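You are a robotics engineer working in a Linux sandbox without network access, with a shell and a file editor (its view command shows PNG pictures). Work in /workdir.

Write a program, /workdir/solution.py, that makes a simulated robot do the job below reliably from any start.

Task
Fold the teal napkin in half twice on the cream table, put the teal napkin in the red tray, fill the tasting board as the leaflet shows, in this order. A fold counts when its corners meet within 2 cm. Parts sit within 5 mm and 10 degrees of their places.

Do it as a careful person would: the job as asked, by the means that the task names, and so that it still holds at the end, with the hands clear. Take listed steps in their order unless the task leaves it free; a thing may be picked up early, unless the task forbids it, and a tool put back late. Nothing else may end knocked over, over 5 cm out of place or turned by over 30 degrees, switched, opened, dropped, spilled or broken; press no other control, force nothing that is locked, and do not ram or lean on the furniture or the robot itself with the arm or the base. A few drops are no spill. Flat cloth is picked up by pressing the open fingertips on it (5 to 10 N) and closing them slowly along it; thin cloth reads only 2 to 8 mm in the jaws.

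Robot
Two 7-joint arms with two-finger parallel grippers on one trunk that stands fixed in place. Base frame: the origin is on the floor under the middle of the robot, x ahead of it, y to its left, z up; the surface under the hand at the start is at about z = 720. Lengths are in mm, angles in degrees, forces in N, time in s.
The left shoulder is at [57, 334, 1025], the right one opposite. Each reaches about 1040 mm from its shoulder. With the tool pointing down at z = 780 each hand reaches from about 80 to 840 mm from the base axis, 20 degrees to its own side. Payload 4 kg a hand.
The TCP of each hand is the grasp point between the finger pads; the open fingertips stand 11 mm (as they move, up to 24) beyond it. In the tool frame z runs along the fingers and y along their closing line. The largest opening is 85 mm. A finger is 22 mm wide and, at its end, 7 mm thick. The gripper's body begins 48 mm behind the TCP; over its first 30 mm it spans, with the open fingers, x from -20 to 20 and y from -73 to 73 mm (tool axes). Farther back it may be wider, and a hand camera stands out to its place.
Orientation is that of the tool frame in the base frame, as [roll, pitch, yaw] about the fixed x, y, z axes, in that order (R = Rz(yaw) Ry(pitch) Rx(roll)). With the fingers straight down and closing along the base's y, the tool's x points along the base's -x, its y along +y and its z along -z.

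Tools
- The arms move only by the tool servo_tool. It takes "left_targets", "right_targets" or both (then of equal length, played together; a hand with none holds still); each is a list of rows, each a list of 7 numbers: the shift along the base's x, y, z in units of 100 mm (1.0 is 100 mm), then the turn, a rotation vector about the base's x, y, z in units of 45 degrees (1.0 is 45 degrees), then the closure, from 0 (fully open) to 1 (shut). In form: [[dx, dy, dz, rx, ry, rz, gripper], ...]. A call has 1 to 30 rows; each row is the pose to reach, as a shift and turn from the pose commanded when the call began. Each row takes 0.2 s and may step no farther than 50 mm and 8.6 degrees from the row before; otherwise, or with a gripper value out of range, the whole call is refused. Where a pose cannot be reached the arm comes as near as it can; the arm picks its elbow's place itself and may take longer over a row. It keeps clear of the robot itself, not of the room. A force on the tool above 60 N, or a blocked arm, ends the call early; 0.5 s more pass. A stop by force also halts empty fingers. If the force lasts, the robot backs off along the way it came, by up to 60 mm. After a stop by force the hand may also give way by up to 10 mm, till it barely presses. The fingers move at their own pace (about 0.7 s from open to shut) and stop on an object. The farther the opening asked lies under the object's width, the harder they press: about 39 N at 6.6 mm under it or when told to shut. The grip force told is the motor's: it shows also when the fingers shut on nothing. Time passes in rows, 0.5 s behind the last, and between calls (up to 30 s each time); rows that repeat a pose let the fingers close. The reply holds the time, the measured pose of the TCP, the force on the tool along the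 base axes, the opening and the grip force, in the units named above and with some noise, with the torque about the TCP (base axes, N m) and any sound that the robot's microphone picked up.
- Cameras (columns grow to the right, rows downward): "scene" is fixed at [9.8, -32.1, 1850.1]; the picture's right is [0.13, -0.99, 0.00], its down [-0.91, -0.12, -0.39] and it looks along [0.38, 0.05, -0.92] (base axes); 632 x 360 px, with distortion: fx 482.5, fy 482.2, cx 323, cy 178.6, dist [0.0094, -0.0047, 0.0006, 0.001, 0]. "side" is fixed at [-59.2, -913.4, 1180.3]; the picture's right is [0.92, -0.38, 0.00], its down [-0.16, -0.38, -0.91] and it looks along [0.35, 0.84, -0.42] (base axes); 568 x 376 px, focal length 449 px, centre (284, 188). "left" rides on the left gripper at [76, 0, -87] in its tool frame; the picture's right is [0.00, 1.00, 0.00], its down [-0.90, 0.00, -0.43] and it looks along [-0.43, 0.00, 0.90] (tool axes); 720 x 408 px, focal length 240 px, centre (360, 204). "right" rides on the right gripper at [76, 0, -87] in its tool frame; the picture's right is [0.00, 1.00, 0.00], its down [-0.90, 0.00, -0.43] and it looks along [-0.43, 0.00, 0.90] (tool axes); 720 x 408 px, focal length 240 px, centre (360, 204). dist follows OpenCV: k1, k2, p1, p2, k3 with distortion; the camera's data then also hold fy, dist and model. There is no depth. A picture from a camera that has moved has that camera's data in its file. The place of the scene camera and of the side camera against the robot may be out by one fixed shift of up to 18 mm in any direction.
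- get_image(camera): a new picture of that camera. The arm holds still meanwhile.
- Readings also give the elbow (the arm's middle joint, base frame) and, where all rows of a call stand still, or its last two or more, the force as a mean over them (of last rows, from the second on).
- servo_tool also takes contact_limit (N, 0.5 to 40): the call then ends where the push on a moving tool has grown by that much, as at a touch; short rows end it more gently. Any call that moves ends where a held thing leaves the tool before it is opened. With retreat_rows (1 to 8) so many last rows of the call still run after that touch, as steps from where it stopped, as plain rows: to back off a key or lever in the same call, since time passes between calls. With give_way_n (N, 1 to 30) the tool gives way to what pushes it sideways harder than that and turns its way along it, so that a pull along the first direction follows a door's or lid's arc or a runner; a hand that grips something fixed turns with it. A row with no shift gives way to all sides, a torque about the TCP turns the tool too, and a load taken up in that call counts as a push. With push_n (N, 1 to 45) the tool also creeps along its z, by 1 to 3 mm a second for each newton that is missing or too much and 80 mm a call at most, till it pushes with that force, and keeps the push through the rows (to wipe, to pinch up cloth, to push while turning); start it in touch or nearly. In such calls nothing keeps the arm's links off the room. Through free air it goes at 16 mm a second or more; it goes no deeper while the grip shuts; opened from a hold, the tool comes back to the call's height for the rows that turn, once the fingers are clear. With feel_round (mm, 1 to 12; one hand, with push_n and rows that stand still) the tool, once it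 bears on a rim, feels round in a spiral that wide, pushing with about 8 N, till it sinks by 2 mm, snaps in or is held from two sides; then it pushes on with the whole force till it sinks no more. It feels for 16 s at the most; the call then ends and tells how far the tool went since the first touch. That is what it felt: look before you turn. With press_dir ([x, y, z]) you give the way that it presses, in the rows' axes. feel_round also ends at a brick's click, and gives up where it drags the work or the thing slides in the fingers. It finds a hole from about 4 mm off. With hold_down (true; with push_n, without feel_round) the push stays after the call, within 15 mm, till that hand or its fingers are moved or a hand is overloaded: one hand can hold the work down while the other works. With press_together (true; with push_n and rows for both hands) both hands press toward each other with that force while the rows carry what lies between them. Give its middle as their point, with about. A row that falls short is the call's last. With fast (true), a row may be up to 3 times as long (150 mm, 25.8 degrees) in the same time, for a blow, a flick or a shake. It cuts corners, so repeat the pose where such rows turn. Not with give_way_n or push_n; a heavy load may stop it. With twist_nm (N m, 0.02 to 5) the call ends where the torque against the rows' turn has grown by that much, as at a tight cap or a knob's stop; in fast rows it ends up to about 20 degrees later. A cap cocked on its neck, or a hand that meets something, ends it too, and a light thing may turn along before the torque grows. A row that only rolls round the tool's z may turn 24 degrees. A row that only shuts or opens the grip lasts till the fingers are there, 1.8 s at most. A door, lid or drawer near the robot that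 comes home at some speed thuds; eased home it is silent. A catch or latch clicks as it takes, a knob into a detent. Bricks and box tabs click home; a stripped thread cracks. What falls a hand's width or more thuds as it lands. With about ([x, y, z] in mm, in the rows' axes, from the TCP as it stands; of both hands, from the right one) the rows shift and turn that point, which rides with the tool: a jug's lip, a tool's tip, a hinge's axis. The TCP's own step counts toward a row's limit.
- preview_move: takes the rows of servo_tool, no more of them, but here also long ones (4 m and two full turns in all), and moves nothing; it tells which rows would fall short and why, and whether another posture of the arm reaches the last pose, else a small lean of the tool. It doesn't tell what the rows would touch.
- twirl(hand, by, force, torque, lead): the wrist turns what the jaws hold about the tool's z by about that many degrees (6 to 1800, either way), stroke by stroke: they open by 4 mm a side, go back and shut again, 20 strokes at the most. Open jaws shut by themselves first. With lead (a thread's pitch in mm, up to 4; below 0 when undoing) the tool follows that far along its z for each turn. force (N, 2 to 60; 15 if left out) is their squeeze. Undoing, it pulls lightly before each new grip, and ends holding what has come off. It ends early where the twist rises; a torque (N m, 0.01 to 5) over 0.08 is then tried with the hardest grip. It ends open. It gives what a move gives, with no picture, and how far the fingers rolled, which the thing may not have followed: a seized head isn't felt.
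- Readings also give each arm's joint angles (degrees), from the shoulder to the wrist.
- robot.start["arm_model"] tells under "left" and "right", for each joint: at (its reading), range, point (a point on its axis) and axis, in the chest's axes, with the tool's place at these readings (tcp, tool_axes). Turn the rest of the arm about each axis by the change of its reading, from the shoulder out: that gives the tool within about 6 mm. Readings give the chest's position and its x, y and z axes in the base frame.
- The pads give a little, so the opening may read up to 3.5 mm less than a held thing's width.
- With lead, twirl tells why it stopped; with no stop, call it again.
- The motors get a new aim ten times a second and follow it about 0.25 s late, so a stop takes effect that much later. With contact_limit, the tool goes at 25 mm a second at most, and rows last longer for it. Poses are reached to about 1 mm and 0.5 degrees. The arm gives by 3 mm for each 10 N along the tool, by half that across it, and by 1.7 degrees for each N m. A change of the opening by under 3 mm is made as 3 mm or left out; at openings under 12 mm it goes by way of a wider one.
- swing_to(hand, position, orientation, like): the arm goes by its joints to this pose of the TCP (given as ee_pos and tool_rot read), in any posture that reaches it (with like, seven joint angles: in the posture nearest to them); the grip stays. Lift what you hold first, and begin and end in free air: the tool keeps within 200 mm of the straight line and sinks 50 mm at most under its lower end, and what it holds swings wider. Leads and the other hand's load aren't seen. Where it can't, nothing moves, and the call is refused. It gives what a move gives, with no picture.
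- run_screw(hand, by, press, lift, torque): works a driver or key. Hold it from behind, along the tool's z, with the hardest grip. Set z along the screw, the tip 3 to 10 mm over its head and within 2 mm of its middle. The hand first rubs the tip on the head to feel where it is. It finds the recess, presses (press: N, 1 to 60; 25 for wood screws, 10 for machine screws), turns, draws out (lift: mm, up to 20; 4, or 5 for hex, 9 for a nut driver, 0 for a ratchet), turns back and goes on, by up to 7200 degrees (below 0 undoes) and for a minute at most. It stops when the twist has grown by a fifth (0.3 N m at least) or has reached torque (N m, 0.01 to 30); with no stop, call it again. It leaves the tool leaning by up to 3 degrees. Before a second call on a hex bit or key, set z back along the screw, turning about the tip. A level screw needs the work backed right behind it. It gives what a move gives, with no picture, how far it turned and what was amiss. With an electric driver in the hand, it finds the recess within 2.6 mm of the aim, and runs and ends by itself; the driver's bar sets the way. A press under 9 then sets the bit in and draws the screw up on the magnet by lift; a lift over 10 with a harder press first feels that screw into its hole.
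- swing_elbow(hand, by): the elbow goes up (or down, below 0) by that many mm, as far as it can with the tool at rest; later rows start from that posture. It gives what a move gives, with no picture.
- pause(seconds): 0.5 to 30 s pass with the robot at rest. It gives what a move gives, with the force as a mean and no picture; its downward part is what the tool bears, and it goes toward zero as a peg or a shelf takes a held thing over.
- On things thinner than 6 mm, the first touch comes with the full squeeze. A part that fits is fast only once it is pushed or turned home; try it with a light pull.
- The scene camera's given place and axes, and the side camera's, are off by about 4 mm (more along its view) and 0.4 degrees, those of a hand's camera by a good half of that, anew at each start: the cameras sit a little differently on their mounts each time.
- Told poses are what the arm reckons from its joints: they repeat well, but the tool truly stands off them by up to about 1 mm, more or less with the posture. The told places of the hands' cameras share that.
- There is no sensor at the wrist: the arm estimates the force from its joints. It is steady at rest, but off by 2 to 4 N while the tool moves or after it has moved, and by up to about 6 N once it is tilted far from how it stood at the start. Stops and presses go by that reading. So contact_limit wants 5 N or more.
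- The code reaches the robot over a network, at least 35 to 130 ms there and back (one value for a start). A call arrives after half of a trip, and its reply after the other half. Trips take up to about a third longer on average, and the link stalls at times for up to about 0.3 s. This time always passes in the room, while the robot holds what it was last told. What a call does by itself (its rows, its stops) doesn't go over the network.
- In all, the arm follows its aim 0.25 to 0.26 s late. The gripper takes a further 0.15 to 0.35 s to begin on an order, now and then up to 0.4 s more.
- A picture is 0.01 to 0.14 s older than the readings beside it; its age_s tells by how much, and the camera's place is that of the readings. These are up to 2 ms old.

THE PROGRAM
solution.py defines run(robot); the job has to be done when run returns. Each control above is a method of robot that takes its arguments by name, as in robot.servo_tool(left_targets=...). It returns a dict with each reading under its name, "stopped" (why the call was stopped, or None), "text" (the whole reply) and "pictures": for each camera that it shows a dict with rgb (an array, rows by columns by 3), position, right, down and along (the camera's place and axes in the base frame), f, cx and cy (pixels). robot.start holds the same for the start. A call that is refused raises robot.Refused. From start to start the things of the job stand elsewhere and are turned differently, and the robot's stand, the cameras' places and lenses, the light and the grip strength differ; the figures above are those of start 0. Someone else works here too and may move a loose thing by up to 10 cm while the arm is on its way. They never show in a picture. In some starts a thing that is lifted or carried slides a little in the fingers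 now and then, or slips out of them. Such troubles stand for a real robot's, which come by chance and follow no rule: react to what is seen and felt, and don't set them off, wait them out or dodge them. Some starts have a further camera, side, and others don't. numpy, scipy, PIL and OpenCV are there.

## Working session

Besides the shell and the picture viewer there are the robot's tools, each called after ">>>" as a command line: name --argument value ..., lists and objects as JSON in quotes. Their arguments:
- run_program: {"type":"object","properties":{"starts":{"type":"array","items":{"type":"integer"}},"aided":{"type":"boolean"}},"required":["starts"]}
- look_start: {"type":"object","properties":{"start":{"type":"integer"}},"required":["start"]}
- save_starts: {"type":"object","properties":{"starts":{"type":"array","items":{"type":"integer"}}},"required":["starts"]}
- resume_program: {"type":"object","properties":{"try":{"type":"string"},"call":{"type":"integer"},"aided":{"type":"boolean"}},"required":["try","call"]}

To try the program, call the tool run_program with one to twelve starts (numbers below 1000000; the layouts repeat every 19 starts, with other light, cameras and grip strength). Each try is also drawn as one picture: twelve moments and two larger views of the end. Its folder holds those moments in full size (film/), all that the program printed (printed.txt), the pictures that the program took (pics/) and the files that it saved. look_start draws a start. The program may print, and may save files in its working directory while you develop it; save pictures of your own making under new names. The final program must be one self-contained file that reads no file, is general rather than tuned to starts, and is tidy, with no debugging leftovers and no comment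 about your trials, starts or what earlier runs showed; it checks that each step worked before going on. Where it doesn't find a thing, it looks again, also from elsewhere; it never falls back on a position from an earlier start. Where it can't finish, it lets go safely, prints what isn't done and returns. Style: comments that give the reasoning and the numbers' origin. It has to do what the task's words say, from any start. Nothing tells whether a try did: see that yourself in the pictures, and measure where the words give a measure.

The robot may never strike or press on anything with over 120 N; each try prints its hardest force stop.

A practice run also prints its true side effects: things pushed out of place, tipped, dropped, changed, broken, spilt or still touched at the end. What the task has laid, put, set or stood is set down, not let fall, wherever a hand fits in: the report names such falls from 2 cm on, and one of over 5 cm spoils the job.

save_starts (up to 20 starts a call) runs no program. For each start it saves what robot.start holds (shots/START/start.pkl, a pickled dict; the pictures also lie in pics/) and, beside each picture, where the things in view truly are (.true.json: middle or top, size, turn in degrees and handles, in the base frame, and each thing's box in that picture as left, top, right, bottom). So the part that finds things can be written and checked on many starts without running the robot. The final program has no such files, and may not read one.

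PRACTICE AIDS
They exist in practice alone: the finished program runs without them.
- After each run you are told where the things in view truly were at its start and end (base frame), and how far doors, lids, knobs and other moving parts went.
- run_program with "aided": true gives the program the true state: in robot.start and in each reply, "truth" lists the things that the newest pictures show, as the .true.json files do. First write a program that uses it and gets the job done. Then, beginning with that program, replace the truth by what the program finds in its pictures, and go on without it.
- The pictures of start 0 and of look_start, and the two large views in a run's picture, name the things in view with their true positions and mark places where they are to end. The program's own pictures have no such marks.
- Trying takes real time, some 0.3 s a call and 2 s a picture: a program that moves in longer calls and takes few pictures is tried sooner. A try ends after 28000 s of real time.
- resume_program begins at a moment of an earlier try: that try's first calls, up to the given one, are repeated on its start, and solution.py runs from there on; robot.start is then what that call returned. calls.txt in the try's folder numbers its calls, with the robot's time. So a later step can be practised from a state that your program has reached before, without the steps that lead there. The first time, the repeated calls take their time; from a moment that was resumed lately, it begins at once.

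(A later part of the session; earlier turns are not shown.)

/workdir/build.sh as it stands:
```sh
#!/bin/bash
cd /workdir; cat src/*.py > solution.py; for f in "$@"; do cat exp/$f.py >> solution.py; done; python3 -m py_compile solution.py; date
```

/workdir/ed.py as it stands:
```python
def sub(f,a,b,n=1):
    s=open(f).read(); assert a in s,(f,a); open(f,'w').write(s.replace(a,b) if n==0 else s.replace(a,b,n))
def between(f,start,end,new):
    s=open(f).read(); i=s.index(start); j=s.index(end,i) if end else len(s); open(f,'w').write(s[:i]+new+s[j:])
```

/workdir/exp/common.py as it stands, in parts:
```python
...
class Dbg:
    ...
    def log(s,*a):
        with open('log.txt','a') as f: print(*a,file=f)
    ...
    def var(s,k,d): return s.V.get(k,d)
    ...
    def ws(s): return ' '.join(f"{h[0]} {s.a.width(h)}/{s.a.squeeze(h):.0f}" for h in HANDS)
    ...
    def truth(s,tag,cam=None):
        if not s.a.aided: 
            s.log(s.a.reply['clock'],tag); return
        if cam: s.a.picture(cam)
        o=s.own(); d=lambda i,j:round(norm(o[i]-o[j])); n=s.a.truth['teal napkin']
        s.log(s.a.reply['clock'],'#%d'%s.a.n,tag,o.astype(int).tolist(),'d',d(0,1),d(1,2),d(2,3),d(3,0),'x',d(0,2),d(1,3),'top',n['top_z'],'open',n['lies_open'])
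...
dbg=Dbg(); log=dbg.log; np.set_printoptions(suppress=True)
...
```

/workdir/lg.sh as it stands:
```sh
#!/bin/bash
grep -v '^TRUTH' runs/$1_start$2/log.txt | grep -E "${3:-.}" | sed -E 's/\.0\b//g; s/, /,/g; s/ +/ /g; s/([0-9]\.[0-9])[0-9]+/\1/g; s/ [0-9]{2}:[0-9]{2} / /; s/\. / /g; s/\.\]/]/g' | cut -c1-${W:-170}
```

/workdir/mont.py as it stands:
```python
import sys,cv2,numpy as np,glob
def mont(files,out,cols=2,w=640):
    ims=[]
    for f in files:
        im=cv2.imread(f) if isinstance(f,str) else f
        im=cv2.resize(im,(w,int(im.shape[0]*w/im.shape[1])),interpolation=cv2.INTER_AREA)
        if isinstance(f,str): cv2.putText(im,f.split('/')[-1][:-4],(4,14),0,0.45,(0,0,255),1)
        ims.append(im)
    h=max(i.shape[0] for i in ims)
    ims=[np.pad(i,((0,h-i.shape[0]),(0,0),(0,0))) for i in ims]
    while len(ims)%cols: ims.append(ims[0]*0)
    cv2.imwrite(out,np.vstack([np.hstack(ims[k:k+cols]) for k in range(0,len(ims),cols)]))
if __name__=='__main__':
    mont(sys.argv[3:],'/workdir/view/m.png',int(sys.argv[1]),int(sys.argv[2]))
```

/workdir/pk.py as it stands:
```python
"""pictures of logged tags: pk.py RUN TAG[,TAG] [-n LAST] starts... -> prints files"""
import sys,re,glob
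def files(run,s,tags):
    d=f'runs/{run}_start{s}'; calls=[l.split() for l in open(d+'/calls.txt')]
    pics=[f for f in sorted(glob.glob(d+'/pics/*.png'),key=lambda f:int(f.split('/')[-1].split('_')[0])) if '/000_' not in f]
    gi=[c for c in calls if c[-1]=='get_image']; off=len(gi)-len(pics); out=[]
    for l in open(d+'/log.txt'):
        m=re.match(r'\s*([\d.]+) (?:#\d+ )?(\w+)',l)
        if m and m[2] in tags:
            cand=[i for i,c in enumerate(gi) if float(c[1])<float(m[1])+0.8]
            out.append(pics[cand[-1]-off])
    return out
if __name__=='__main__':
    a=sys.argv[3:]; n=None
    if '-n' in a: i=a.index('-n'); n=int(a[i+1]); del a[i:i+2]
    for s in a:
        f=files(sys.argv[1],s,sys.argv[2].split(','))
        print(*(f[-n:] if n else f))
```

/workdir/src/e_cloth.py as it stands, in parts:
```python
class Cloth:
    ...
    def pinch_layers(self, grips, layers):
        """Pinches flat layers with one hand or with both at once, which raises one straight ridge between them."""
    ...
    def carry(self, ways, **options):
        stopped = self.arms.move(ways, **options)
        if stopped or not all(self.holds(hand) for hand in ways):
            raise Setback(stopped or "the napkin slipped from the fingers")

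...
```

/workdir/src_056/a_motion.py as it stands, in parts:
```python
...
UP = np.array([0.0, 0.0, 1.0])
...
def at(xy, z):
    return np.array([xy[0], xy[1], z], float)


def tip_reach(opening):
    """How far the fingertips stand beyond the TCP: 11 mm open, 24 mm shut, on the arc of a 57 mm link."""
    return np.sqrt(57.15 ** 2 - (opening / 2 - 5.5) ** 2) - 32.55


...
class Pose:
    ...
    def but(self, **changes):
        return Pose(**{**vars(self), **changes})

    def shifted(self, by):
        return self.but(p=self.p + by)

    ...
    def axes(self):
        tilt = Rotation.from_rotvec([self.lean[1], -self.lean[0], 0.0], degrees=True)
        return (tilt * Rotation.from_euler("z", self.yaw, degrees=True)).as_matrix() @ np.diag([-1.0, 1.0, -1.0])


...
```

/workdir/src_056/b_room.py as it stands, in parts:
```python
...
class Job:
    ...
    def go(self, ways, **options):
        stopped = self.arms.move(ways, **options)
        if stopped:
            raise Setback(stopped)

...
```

View /workdir/view/m.png

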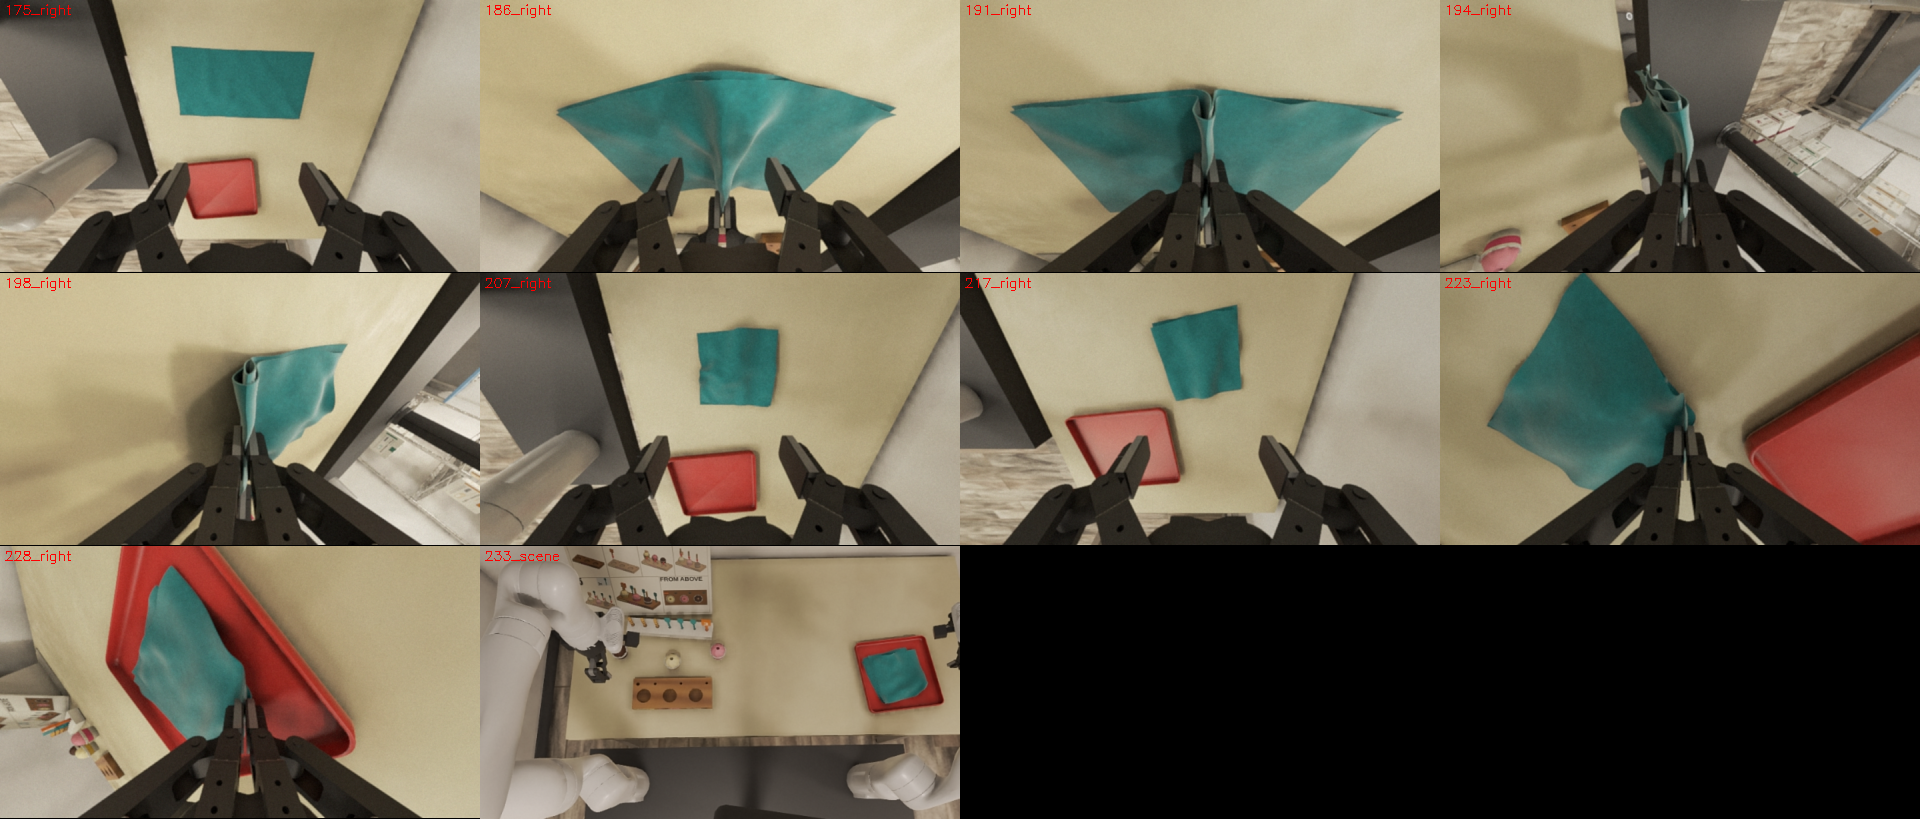

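```bash
cd /workdir; python3 - <<'EOF'
from ed import *
f='src/f_napkin.py'
between(f,"            pose = grips[\"right\"].shifted(dbg.var('air', 0) * UP)","        else:\n            self.pinch_layers({\"right\"",'''            pose = grips["right"].shifted(dbg.var('air', 0) * UP)
            self.job.go({"right": pose}, step=15)
            way = [pose.but(opening=o, p=pose.p + (tip_reach(o) - tip_reach(pose.opening)) * UP) for o in np.linspace(pose.opening, dbg.var('die', 13), 7)]
            self.job.go({"right": way}, rest=2)
            dbg.truth('stage', 'right')  #D
            pose = way[-1].shifted(at(-dbg.var('zip', 44) * across, 0))
            self.job.go({"right": pose}, step=7)
            dbg.truth('stage', 'right')  #D
            self.job.go({"right": pose.but(opening=0.0)}, rest=3)
            dbg.log('  pinched', dbg.ws())  #D
            self.carry({"left": taken.shifted(dbg.var('air', 0) * UP)}, step=8)
''')
EOF
printf "a,job,n=resume(robot,'046',57)\nfold_tray(n,False,tent=[(25,0)],R=(60,15),air=3,stretch=5)\n" > q/01.py; ./build.sh common q
```

```text
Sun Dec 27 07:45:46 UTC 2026
```

>>> resume_program --try "046_start57" --call 139 --aided true

```text
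start 57: the program ran to its end; ended at 402 s after 37 calls; force stops 0; side effects: none; picture: runs/060_start57/film.png
truly, at the start (base frame, mm): teal napkin middle [493.0, -136.0, 740.0], its own corners [[496.0, -26.0, 721.0], [550.0, -143.0, 739.0], [552.0, -195.0, 721.0], [437.0, -163.0, 721.0]], 21% lying open; cream table top [505.0, -100.0, 720.0], turned -90.0 degrees; red tray top [384.0, -403.0, 724.0], turned -84.0 degrees; vanilla taster middle [428.0, 224.0, 750.0], turned 161.0 degrees; wafer roll middle [557.0, 356.0, 762.0], turned -95.0 degrees; gelato spoon middle [547.0, 237.0, 771.0], turned -95.0 degrees; strawberry taster middle [460.0, 82.0, 750.0], turned -44.0 degrees; wafer roll middle [554.0, 317.0, 762.0], turned -95.0 degrees; gelato spoon middle [543.0, 197.0, 771.0], turned -95.0 degrees; chocolate taster middle [466.0, 393.0, 750.0], turned 99.0 degrees; wafer roll middle [550.0, 277.0, 762.0], turned -95.0 degrees; gelato spoon middle [540.0, 157.0, 771.0], turned -95.0 degrees; table number middle [536.0, 117.0, 771.0], turned -95.0 degrees; garnish rack middle [547.0, 237.0, 734.0], turned -95.0 degrees; tasting leaflet middle [699.0, 310.0, 853.0], turned -90.0 degrees; tasting board middle [330.0, 225.0, 730.0], turned -90.0 degrees
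truly, at the end (base frame, mm): teal napkin middle [432.0, -169.0, 723.0], its own corners [[372.0, -257.0, 721.0], [359.0, -237.0, 730.0], [355.0, -239.0, 726.0], [355.0, -238.0, 723.0]], 27% lying open; cream table top [505.0, -100.0, 720.0], turned -90.0 degrees; red tray top [384.0, -483.0, 724.0], turned -84.0 degrees; vanilla taster middle [428.0, 224.0, 750.0], turned 161.0 degrees; wafer roll middle [557.0, 356.0, 762.0], turned -95.0 degrees; gelato spoon middle [547.0, 237.0, 771.0], turned -95.0 degrees; strawberry taster middle [460.0, 82.0, 750.0], turned -44.0 degrees; wafer roll middle [554.0, 317.0, 762.0], turned -95.0 degrees; gelato spoon middle [543.0, 197.0, 771.0], turned -95.0 degrees; chocolate taster middle [466.0, 393.0, 750.0], turned 99.0 degrees; wafer roll middle [550.0, 277.0, 762.0], turned -95.0 degrees; gelato spoon middle [540.0, 157.0, 771.0], turned -95.0 degrees; table number middle [536.0, 117.0, 771.0], turned -95.0 degrees; tasting board middle [330.0, 225.0, 730.0], turned -90.0 degrees; red tray middle [384.0, -483.0, 730.0], turned -84.0 degrees; garnish rack middle [547.0, 237.0, 734.0], turned -95.0 degrees
```

```bash
cd /workdir; python3 fs.py 060; W=220 ./lg.sh 060 57 'hang|drag|look|spine|half|drawn|pinch|stage'; python3 mont.py 4 480 $(python3 pk.py 060 stage,pinched,hang,dipped,dragged,look 57 | cut -d' ' -f2-) >/dev/null 2>&1
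```

```text
57 
  F0 look 6,8[157x312]t9 P3.2/19|66.4/0 stag 6,7 stag 5,8 stag 7,23 P3.2/19|3.2/11 pinc 6,24L248/257 U2.8/18|2.8/22 hang 46z13/10/1/0 2.8/19|2.8/22 drag 25 look 26[160x171]t21
322.3 #3 look [[601,-238,728],[293,-224,729],[293,-228,724],[605,-240,721]] d 308 6 312 8 x 308 313 top 729 open 0.5
 pinched l 3.2/19 r 66.4/0
350.1 #13 stage [[597,-205,727],[303,-195,729],[302,-198,724],[601,-206,721]] d 294 6 299 7 x 295 298 top 769 open 0.4
363.3 #16 stage [[585,-209,727],[313,-200,728],[310,-202,724],[590,-210,721]] d 272 5 280 8 x 275 277 top 768 open 0.4
365.4 #18 stage [[575,-250,726],[314,-211,729],[311,-211,723],[583,-229,721]] d 264 7 273 23 x 267 270 top 768 open 0.4
 pinched l 3.2/19 r 3.2/11
368 #21 pinched [[570,-263,726],[324,-235,729],[321,-235,724],[578,-241,721]] d 248 6 257 24 x 251 254 top 754 open 0.4
374.4 #24 hang [[207,-259,780],[169,-234,777],[177,-238,768],[189,-238,767]] d 46 13 12 31 x 39 23 top 922 open 0.0
383.3 #28 dragged [[369,-257,721],[357,-238,730],[353,-240,727],[353,-238,723]] d 24 5 4 25 x 24 8 top 764 open 0.2
402.2 #36 look [[372,-257,721],[359,-237,730],[355,-239,726],[355,-238,723]] d 25 6 3 26 x 25 8 top 741 open 0.2
```

View /workdir/view/m.png

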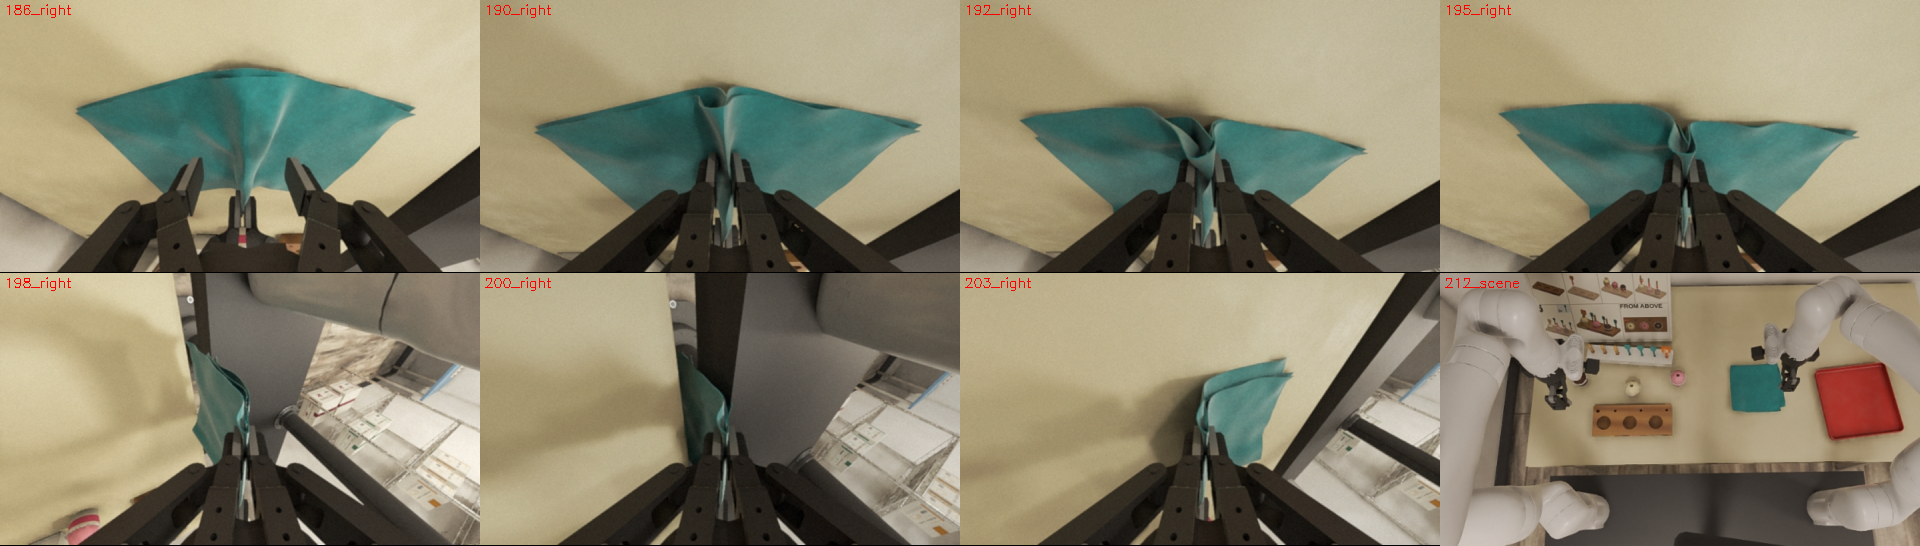

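```bash
cd /workdir; python3 - <<'EOF'
from ed import *
f='src/f_napkin.py'
between(f,"            pose = grips[\"right\"].shifted(dbg.var('air', 0) * UP)","        else:\n            self.pinch_layers({\"right\"",'''            for k, (out, opening) in enumerate(dbg.var('bites', [(0, 66), (40, 50)])):
                pose = grips["right"].shifted(at(-out * across, dbg.var('air', 0)))
                way = [pose.but(opening=o, p=pose.p - (tip_reach(o) - tip_reach(pose.opening)) * pose.axes[:, 2]) for o in np.linspace(opening, 0, 7)]
                if k:
                    now = self.arms.pose("right").but(opening=opening).shifted(4 * UP)
                    self.job.go({"right": [now] * 3 + [now.shifted(10 * UP), way[0].shifted(12 * UP)]}, step=15)
                    dbg.truth('stage', 'right')  #D
                self.job.go({"right": way[0]}, step=15)
                self.job.go({"right": way}, rest=2)
                dbg.log('  pinched', dbg.ws())  #D
                dbg.truth('stage', 'right')  #D
            self.carry({"left": taken.shifted(dbg.var('air', 0) * UP)}, step=8)
''')
EOF
printf "a,job,n=resume(robot,'046',57)\nfold_tray(n,False,tent=[(25,0)],R=(60,15),air=4,stretch=5)\n" > q/01.py; ./build.sh common q
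```

```text
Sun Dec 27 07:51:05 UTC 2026
```

>>> resume_program --try "046_start57" --call 139 --aided true

```text
start 57: the program ran to its end; ended at 406 s after 39 calls; force stops 0; side effects: none; picture: runs/061_start57/film.png
truly, at the start (base frame, mm): teal napkin middle [493.0, -136.0, 740.0], its own corners [[496.0, -26.0, 721.0], [550.0, -143.0, 739.0], [552.0, -195.0, 721.0], [437.0, -163.0, 721.0]], 21% lying open; cream table top [505.0, -100.0, 720.0], turned -90.0 degrees; red tray top [384.0, -403.0, 724.0], turned -84.0 degrees; vanilla taster middle [428.0, 224.0, 750.0], turned 161.0 degrees; wafer roll middle [557.0, 356.0, 762.0], turned -95.0 degrees; gelato spoon middle [547.0, 237.0, 771.0], turned -95.0 degrees; strawberry taster middle [460.0, 82.0, 750.0], turned -44.0 degrees; wafer roll middle [554.0, 317.0, 762.0], turned -95.0 degrees; gelato spoon middle [543.0, 197.0, 771.0], turned -95.0 degrees; chocolate taster middle [466.0, 393.0, 750.0], turned 99.0 degrees; wafer roll middle [550.0, 277.0, 762.0], turned -95.0 degrees; gelato spoon middle [540.0, 157.0, 771.0], turned -95.0 degrees; table number middle [536.0, 117.0, 771.0], turned -95.0 degrees; garnish rack middle [547.0, 237.0, 734.0], turned -95.0 degrees; tasting leaflet middle [699.0, 310.0, 853.0], turned -90.0 degrees; tasting board middle [330.0, 225.0, 730.0], turned -90.0 degrees
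truly, at the end (base frame, mm): teal napkin middle [433.0, -163.0, 722.0], its own corners [[363.0, -237.0, 721.0], [362.0, -235.0, 731.0], [357.0, -237.0, 728.0], [358.0, -235.0, 725.0]], 27% lying open; cream table top [505.0, -100.0, 720.0], turned -90.0 degrees; red tray top [384.0, -483.0, 724.0], turned -84.0 degrees; vanilla taster middle [428.0, 224.0, 750.0], turned 161.0 degrees; wafer roll middle [557.0, 356.0, 762.0], turned -95.0 degrees; gelato spoon middle [547.0, 237.0, 771.0], turned -95.0 degrees; strawberry taster middle [460.0, 82.0, 750.0], turned -44.0 degrees; wafer roll middle [554.0, 317.0, 762.0], turned -95.0 degrees; gelato spoon middle [543.0, 197.0, 771.0], turned -95.0 degrees; chocolate taster middle [466.0, 393.0, 750.0], turned 99.0 degrees; wafer roll middle [550.0, 277.0, 762.0], turned -95.0 degrees; gelato spoon middle [540.0, 157.0, 771.0], turned -95.0 degrees; table number middle [536.0, 117.0, 771.0], turned -95.0 degrees; tasting board middle [330.0, 225.0, 730.0], turned -90.0 degrees; red tray middle [384.0, -483.0, 730.0], turned -84.0 degrees; garnish rack middle [547.0, 237.0, 734.0], turned -95.0 degrees
```

```bash
cd /workdir; python3 fs.py 061; W=220 ./lg.sh 061 57 'hang|drag|look|spine|half|drawn|pinch|stage'; python3 mont.py 4 480 $(python3 pk.py 061 stage,hang,dipped,dragged,look 57 | cut -d' ' -f2-) >/dev/null 2>&1
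```

```text
57 
  F0 look 6,8[157x312]t9 P3.2/19|66.4/0 stag 6,7 P3.2/19|2.8/16 stag 6,8 stag 7,7 P3.2/19|4.0/18 stag 7,8 pinc 7,7L248/255 U3.2/19|4.0/19 hang 34z5/12/1/0 3.2/19|4.0/18 drag 11 look 10[156x158]t11
322.3 #3 look [[601,-238,728],[293,-224,729],[293,-228,724],[605,-240,721]] d 308 6 312 8 x 308 313 top 729 open 0.5
 pinched l 3.2/19 r 66.4/0
350.1 #13 stage [[597,-205,727],[303,-195,729],[302,-199,724],[601,-205,721]] d 294 6 299 7 x 295 298 top 769 open 0.4
 pinched l 3.2/19 r 2.8/16
363.9 #16 stage [[577,-217,727],[321,-206,728],[317,-208,724],[582,-217,721]] d 256 6 265 8 x 260 261 top 769 open 0.4
365.9 #18 stage [[578,-217,727],[320,-205,729],[316,-208,724],[582,-217,721]] d 258 7 266 7 x 262 262 top 769 open 0.4
 pinched l 3.2/19 r 4/18
370 #21 stage [[572,-226,727],[326,-214,730],[322,-217,724],[576,-226,721]] d 246 8 254 7 x 250 250 top 769 open 0.3
371 #23 pinched [[572,-235,727],[325,-219,729],[321,-222,724],[576,-235,721]] d 248 7 255 7 x 251 252 top 760 open 0.4
377.5 #26 hang [[197,-234,775],[164,-234,782],[172,-235,771],[185,-235,770]] d 34 14 13 13 x 25 24 top 925 open 0.0
386.4 #30 dragged [[363,-237,721],[360,-235,731],[357,-238,727],[358,-235,725]] d 11 6 4 7 x 9 6 top 766 open 0.2
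405.5 #38 look [[363,-237,721],[362,-235,731],[357,-237,728],[358,-235,725]] d 10 6 4 7 x 9 7 top 731 open 0.2
```

View /workdir/view/m.png

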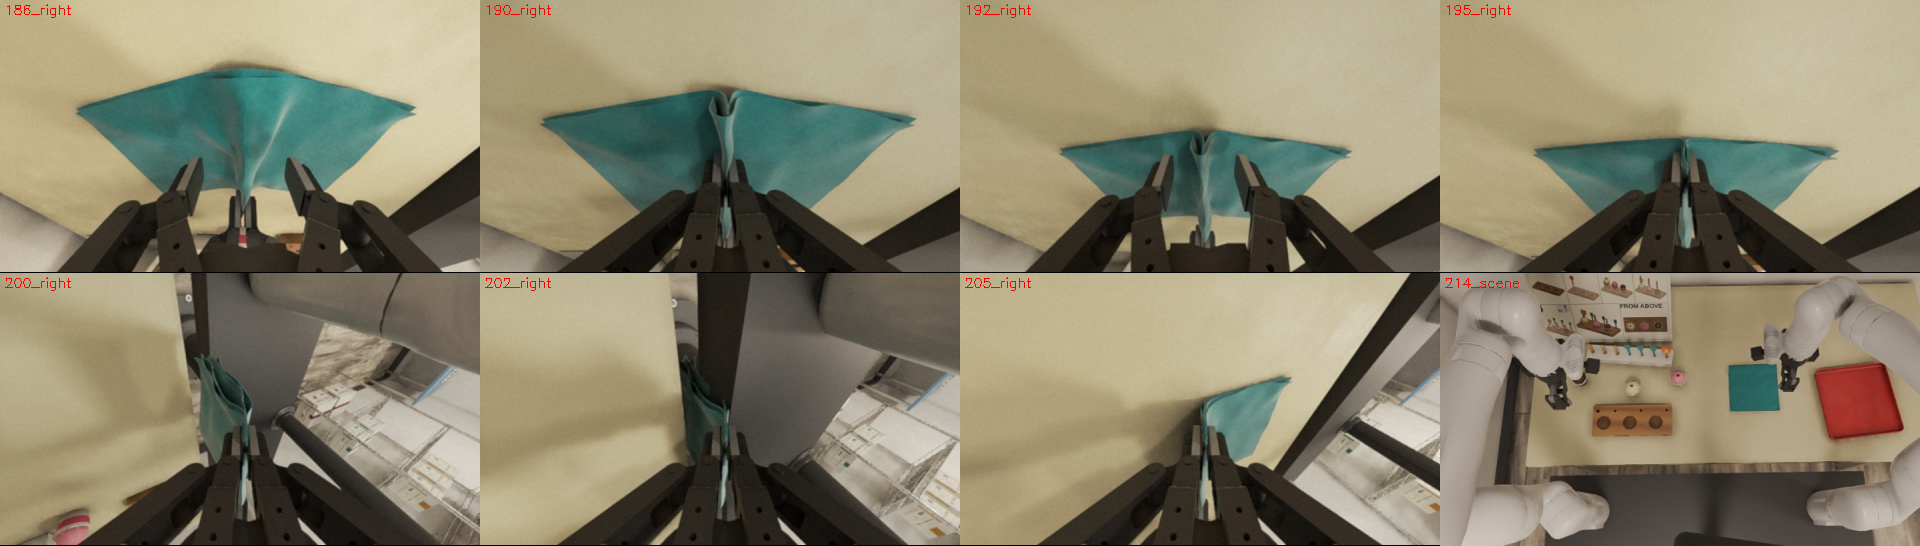

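```bash
cd /workdir; for s in 76 84; do echo == $s; W=330 ./lg.sh 057 $s 'spot|look|fan|tent|area|pinch|SETB|TEXT|flat|trailed|smooth|STOP' | grep -v 'found'; done
```

```text
== 76
spot [ 450 -155]
70.7 #35 look [[496,-26,721],[551,-143,739],[553,-195,721],[437,-162,721]] d 131 55 121 148 x 178 117 top 778 open 0.2
 area 0.2 True [183.2 147.3] [([496,-23],66,[57,54],5),([392,-155],93,[84,79],4),([553,-197],92,[24,34],4),([558,-103],122,[24,34],2),([556,-63],107,[49,24],2)]
 pinch right [505 -40 744.4] -60 [ 0 -0] op 34 w 1.5 36.4
105.7 #49 fan [[445,-534,787],[429,-333,723],[428,-99,721],[469,-305,721]] d 212 234 210 240 x 440 49 top 787 open 0.4
 area 0.4 True [147.7 462 ] [([428,-96],84,[108,108],3,428),([351,-172],117,[323,107],0,365),([433,-565],41,[34,322],1,72)]
 pinch left [ 471 -169.2 742.9] 221 [ 0 -0] op 46 w 2 37.1
136.6 #62 tent [[529,-378,749],[284,-209,722],[495,23,721],[348,-136,721]] d 299 314 217 303 x 403 97 top 749 open 0.5
 area 0.5 True [315.8 296 ] [([495,24],87,[304,54],2,390),([281,-208],95,[228,253],3,292),([533,-367],58,[49,108],4,19),([536,-17],121,[33,119],1,347)]
 pinch right [ 316.1 -204.3 743.1] -173 [0 0] op 46 w 2 25
SETBACK the napkin's corner is no longer where it was
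171.1 #80 look [[497,-387,735],[275,-204,728],[440,36,721],[347,-137,721]] d 288 291 196 292 x 427 99 top 745 open 0.5
 area 0.5 True [323.3 295.6] [([270,-205],65,[83,64],7),([504,-390],7,[320,32],0),([522,-10],111,[89,322],3),([441,37],87,[253,93],3)]
 pinch right [444 18.9 744.1] -78 [ 0 -0] op 34 w 1.5 37.2
205.9 #94 fan [[426,-148,721],[408,-255,724],[445,-537,783],[411,-237,725]] d 109 290 307 90 x 394 18 top 783 open 0.2
 area 0.3 True [121.5 409.8] [([425,-146],90,[64,79],2,378),([371,-184],113,[322,63],3,348),([429,-561],25,[29,322],0,71),([503,-252],113,[29,19],0,279)]
 pinch left [ 443.7 -200.1 743.1] 214 [ 0 -0] op 46 w 1.5 33
237.5 #107 tent [[404,-4,728],[427,-123,721],[531,-399,769],[444,-110,723]] d 121 299 305 113 x 417 21 top 769 open 0.3
 area 0.3 True [133.3 417.8] [([545,-50],114,[18,18],5,335),([406,1],80,[33,124],1,404),([527,-399],32,[42,218],0,44)]
SETBACK no second corner shows
254.4 #115 look [[404,-4,728],[428,-123,721],[533,-404,724],[444,-109,723]] d 122 300 308 112 x 420 21 top 749 open 0.3
 area 0.3 True [131.6 404.2] [([407,-1],85,[29,129],2),([531,-388],41,[117,98],0),([548,-54],101,[149,172],4)]
 pinch right [413.7 -21.7 744 ] -66 [-0 0] op 34 w 1.5 37.1
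289.6 #129 fan [[445,-541,786],[423,-307,720],[559,-118,721],[454,-313,721]] d 244 233 221 237 x 443 32 top 788 open 0.4
 area 0.4 True [461.8 156.1] [([556,-122],51,[201,49],4,417),([366,-393],105,[24,166],2,160),([430,-576],37,[313,149],4,80)]
 pinch left [ 547.6 -136.7 743 ] 245 [ 0 -0] op 34 w 1.5 36.7
322.2 #143 tent [[529,-437,771],[353,-211,734],[542,5,728],[335,-219,726]] d 289 287 305 295 x 444 21 top 772 open 0.4
 area 0.4 True [444 212] [([543,7],37,[44,79],4,426),([332,-218],93,[184,288],2,283),([536,-440],82,[323,17],0,47)]
TEXT 324 ['left hand out of reach,approached as far as the arm can: row 3 (row 3: the arm would meet the other arm; short by 17 mm and 0 degrees)[[211,63,1313],[348,-318,1332]]']
SETBACK the arm fell short of its aim
TEXT 328.1 ['left hand out of reach,approached as far as the arm can: row 1 (row 1: the arm would meet the other arm; short by 10 mm and 0 degrees)[[343,101,1237],[348,-318,1332]]']
353.6 #156 look [[537,-444,725],[353,-211,734],[542,5,728],[335,-219,726]] d 297 287 305 302 x 449 21 top 747 open 0.5
 area 0.4 True [427.2 209.6] [([335,-218],95,[238,287],3),([532,-433],56,[188,53],4),([542,2],39,[39,138],5)]
 pinch right [536.1 -17.4 743.1] -98 [-0 0] op 34 w 2 36.7
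387.6 #170 fan [[354,-119,728],[504,-320,721],[445,-538,784],[434,-297,721]] d 251 234 249 195 x 432 74 top 803 open 0.3
 area 0.3 True [131.8 470.4] [([353,-119],51,[223,133],5,416),([428,-587],23,[118,44],0,88),([510,-332],71,[14,29],4,207)]
 pinch left [ 363.7 -129.1 743 ] 121 [-0 0] op 34 w 2 36.3
419.4 #184 tent [[540,-1,729],[349,-233,721],[528,-435,769],[342,-236,721]] d 301 274 277 307 x 436 8 top 788 open 0.4
 area 0.4 True [458.1 206.7] [([540,4],45,[49,44],6,424),([339,-233],97,[272,301],3,267),([538,-460],9,[133,39],0,59)]
TEXT 421.2 ['left hand out of reach,approached as far as the arm can: row 2 (row 2: the arm would meet the other arm; short by 27 mm and 1 degrees)[[222,85,1326],[354,-293,1324]]']
SETBACK the arm fell short of its aim
441 #193 look [[541,0,730],[349,-233,721],[540,-443,726],[342,-236,721]] d 302 284 286 309 x 443 8 top 741 open 0.4
 area 0.4 True [211.2 430.5] [([341,-233],95,[267,296],4),([537,-436],31,[28,24],0),([539,-0],48,[54,48],6)]
 pinch right [ 358.3 -231.2 744.7] -176 [0 0] op 34 w 0 30
 pinch right [ 362.2 -233.9 743.7] -176 [ 0 -0] op 44 w 2 36.8
482.2 #212 fan [[435,-323,721],[486,-135,729],[496,-362,721],[453,-531,789]] d 195 227 187 220 x 72 402 top 791 open 0.4
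 area 0.5 True [437 179.1] [([486,-131],83,[188,84],3,383),([429,-566],45,[174,29],1,82)]
 pinch left [ 508.2 -188.6 742.8] 215 [-0 -0] op 46 w 2 29.9
513.3 #225 tent [[312,-210,728],[508,-15,728],[358,-164,721],[539,-388,753]] d 276 212 290 290 x 65 375 top 755 open 0.5
 area 0.5 True [301.6 267 ] [([549,-17],44,[19,49],0,350),([508,-11],83,[29,29],1,357),([310,-208],86,[264,213],1,271),([524,-376],58,[23,267],5,21),([539,-343],120,[321,22],1,32)]
 pinch left [ 342.9 -206 742.8] 185 [ 0 -0] op 46 w 2 28.3
 flat False -1
537.1 #236 trailed [[307,-4,748],[592,-7,729],[586,-320,725],[308,-303,746]] d 286 313 279 299 x 422 411 top 753 open 0.8
558.9 #247 look [[282,-13,726],[590,-8,729],[588,-318,725],[294,-314,730]] d 308 310 294 301 x 432 426 top 735 open 0.9
 area 0.9 True [313.2 312.9] [([285,-14],98,[299,307],1),([293,-312],79,[49,299],2),([585,-320],82,[311,59],3),([592,-7],89,[307,311],1)]
== 84
spot [ 450 -140]
101.4 #50 look [[457,-63,721],[450,-171,724],[417,-238,721],[328,-117,721]] d 108 75 150 140 x 180 133 top 789 open 0.2
 area 0.2 True [208.3 158.7] [([287,-107],98,[54,73],5),([308,-224],101,[97,112],4),([415,-243],83,[38,33],6),([498,-102],96,[39,84],2),([455,-69],86,[53,44],1)]
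 pinch right [457.5 -83.6 745.1] -84 [-0 -0] op 34 w 1.9 22.4
135.7 #64 fan [[445,-527,776],[430,-277,721],[377,-145,721],[487,-318,721]] d 256 142 205 220 x 392 70 top 789 open 0.3
 area 0.3 True [152 426.6] [([376,-146],88,[20,23],3,370),([435,-572],32,[292,42],0,87)]
 pinch left [ 371.6 -167.2 745.2] 87 [-0 -0] op 34 w 1.9 21.8
183.4 #80 tent [[527,-386,761],[324,-184,722],[540,34,721],[355,-173,721]] d 289 307 278 277 x 422 33 top 776 open 0.5
 area 0.5 False [420.1 223.9] [([323,-186],97,[263,263],2,273),([541,-389],59,[323,28],2,50)]
 pinch left [ 355 -185.3 743.2] 181 [ 0 -0] op 46 w 1.9 17.4
 flat False -1
207.9 #91 trailed [[295,-291,734],[303,6,750],[585,20,721],[321,-19,730]] d 298 284 267 273 x 425 37 top 752 open 0.4
237.2 #105 look [[297,-308,721],[279,-9,723],[581,24,721],[309,-32,721]] d 300 304 278 276 x 437 38 top 736 open 0.5
 area 0.5 True [309.2 306.5] [([281,-14],100,[296,297],1),([303,-311],74,[38,295],4),([586,-5],117,[25,324],1),([577,21],102,[297,28],1)]
 pinch right [558.2 -5.1 742.4] -126 [ 0 -0] op 46 w 2.4 18.9
 pinch left [313.8 -31.1 743 ] 136 [-0 0] op 46 w 1.9 8.7
 flat True 1
TEXT 296.4 ['left hand out of reach,approached as far as the arm can: row 10 (row 10: the arm would meet the other arm; short by 16 mm and 0 degrees)[[210,230,1405],[274,-210,1366]]']
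SETBACK the arm fell short of its aim
TEXT 298.1 ['left hand out of reach,approached as far as the arm can: row 1 (row 1: the arm would meet the other arm; short by 7 mm and 0 degrees)[[209,231,1406],[299,-241,1360]]']
310.3 #132 look [[238,1,721],[221,88,721],[498,64,723],[489,-64,723]] d 89 278 128 259 x 268 308 top 768 open 0.5
 area 0.5 True [206.1 300.3] [([222,86],78,[64,78],3),([220,-48],99,[134,39],1),([508,-94],78,[44,89],5),([495,62],84,[157,39],2)]
 pinch right [234.3 76.8 744 ] -39 [-0 -0] op 34 w 0 14.6
 pinch right [243.8 70.2 742.9] -45 [0 0] op 44 w 1.9 16.5
357.9 #152 fan [[421,-303,721],[445,-511,798],[435,-315,725],[491,-107,730]] d 223 209 215 208 x 19 412 top 798 open 0.5
 area 0.6 True [451.9 195.9] [([492,-106],89,[164,99],2,394),([435,-558],62,[28,63],1,85)]
 pinch left [ 525.4 -174.6 743.3] 217 [-0 -0] op 46 w 1.9 22.2
413 #168 tent [[366,-142,721],[530,-361,782],[293,-216,721],[485,31,731]] d 280 284 313 210 x 104 398 top 782 open 0.5
 area 0.5 True [315.8 286.7] [([544,-3],81,[20,323],4,342),([485,34],88,[234,59],1,381),([294,-218],87,[234,264],2,267),([540,-365],61,[323,29],1,48)]
 pinch right [ 325.7 -209.3 742.8] -168 [0 0] op 46 w 2.4 16.1
 pinch left [463.9 2.3 743.3] 102 [ 0 -0] op 46 w 2.9 3.6
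 flat True -1
479.8 #191 trailed [[596,26,721],[577,-276,721],[294,-286,732],[296,-7,739]] d 303 283 279 302 x 434 389 top 742 open 0.8
502.1 #202 look [[593,27,721],[577,-276,721],[300,-299,721],[286,-2,730]] d 303 278 297 308 x 438 400 top 733 open 0.9
 area 0.9 True [305.6 313.3] [([290,-2],103,[34,84],1),([300,-300],71,[262,218],5),([580,-289],108,[39,129],1),([589,25],92,[298,288],2)]
```

```bash
cd /workdir; python3 mont.py 5 400 $(python3 pk.py 057 look,fan,tent 76) $(python3 pk.py 057 look,fan,tent 84) >/dev/null 2>&1
```

```text
(no output)
```

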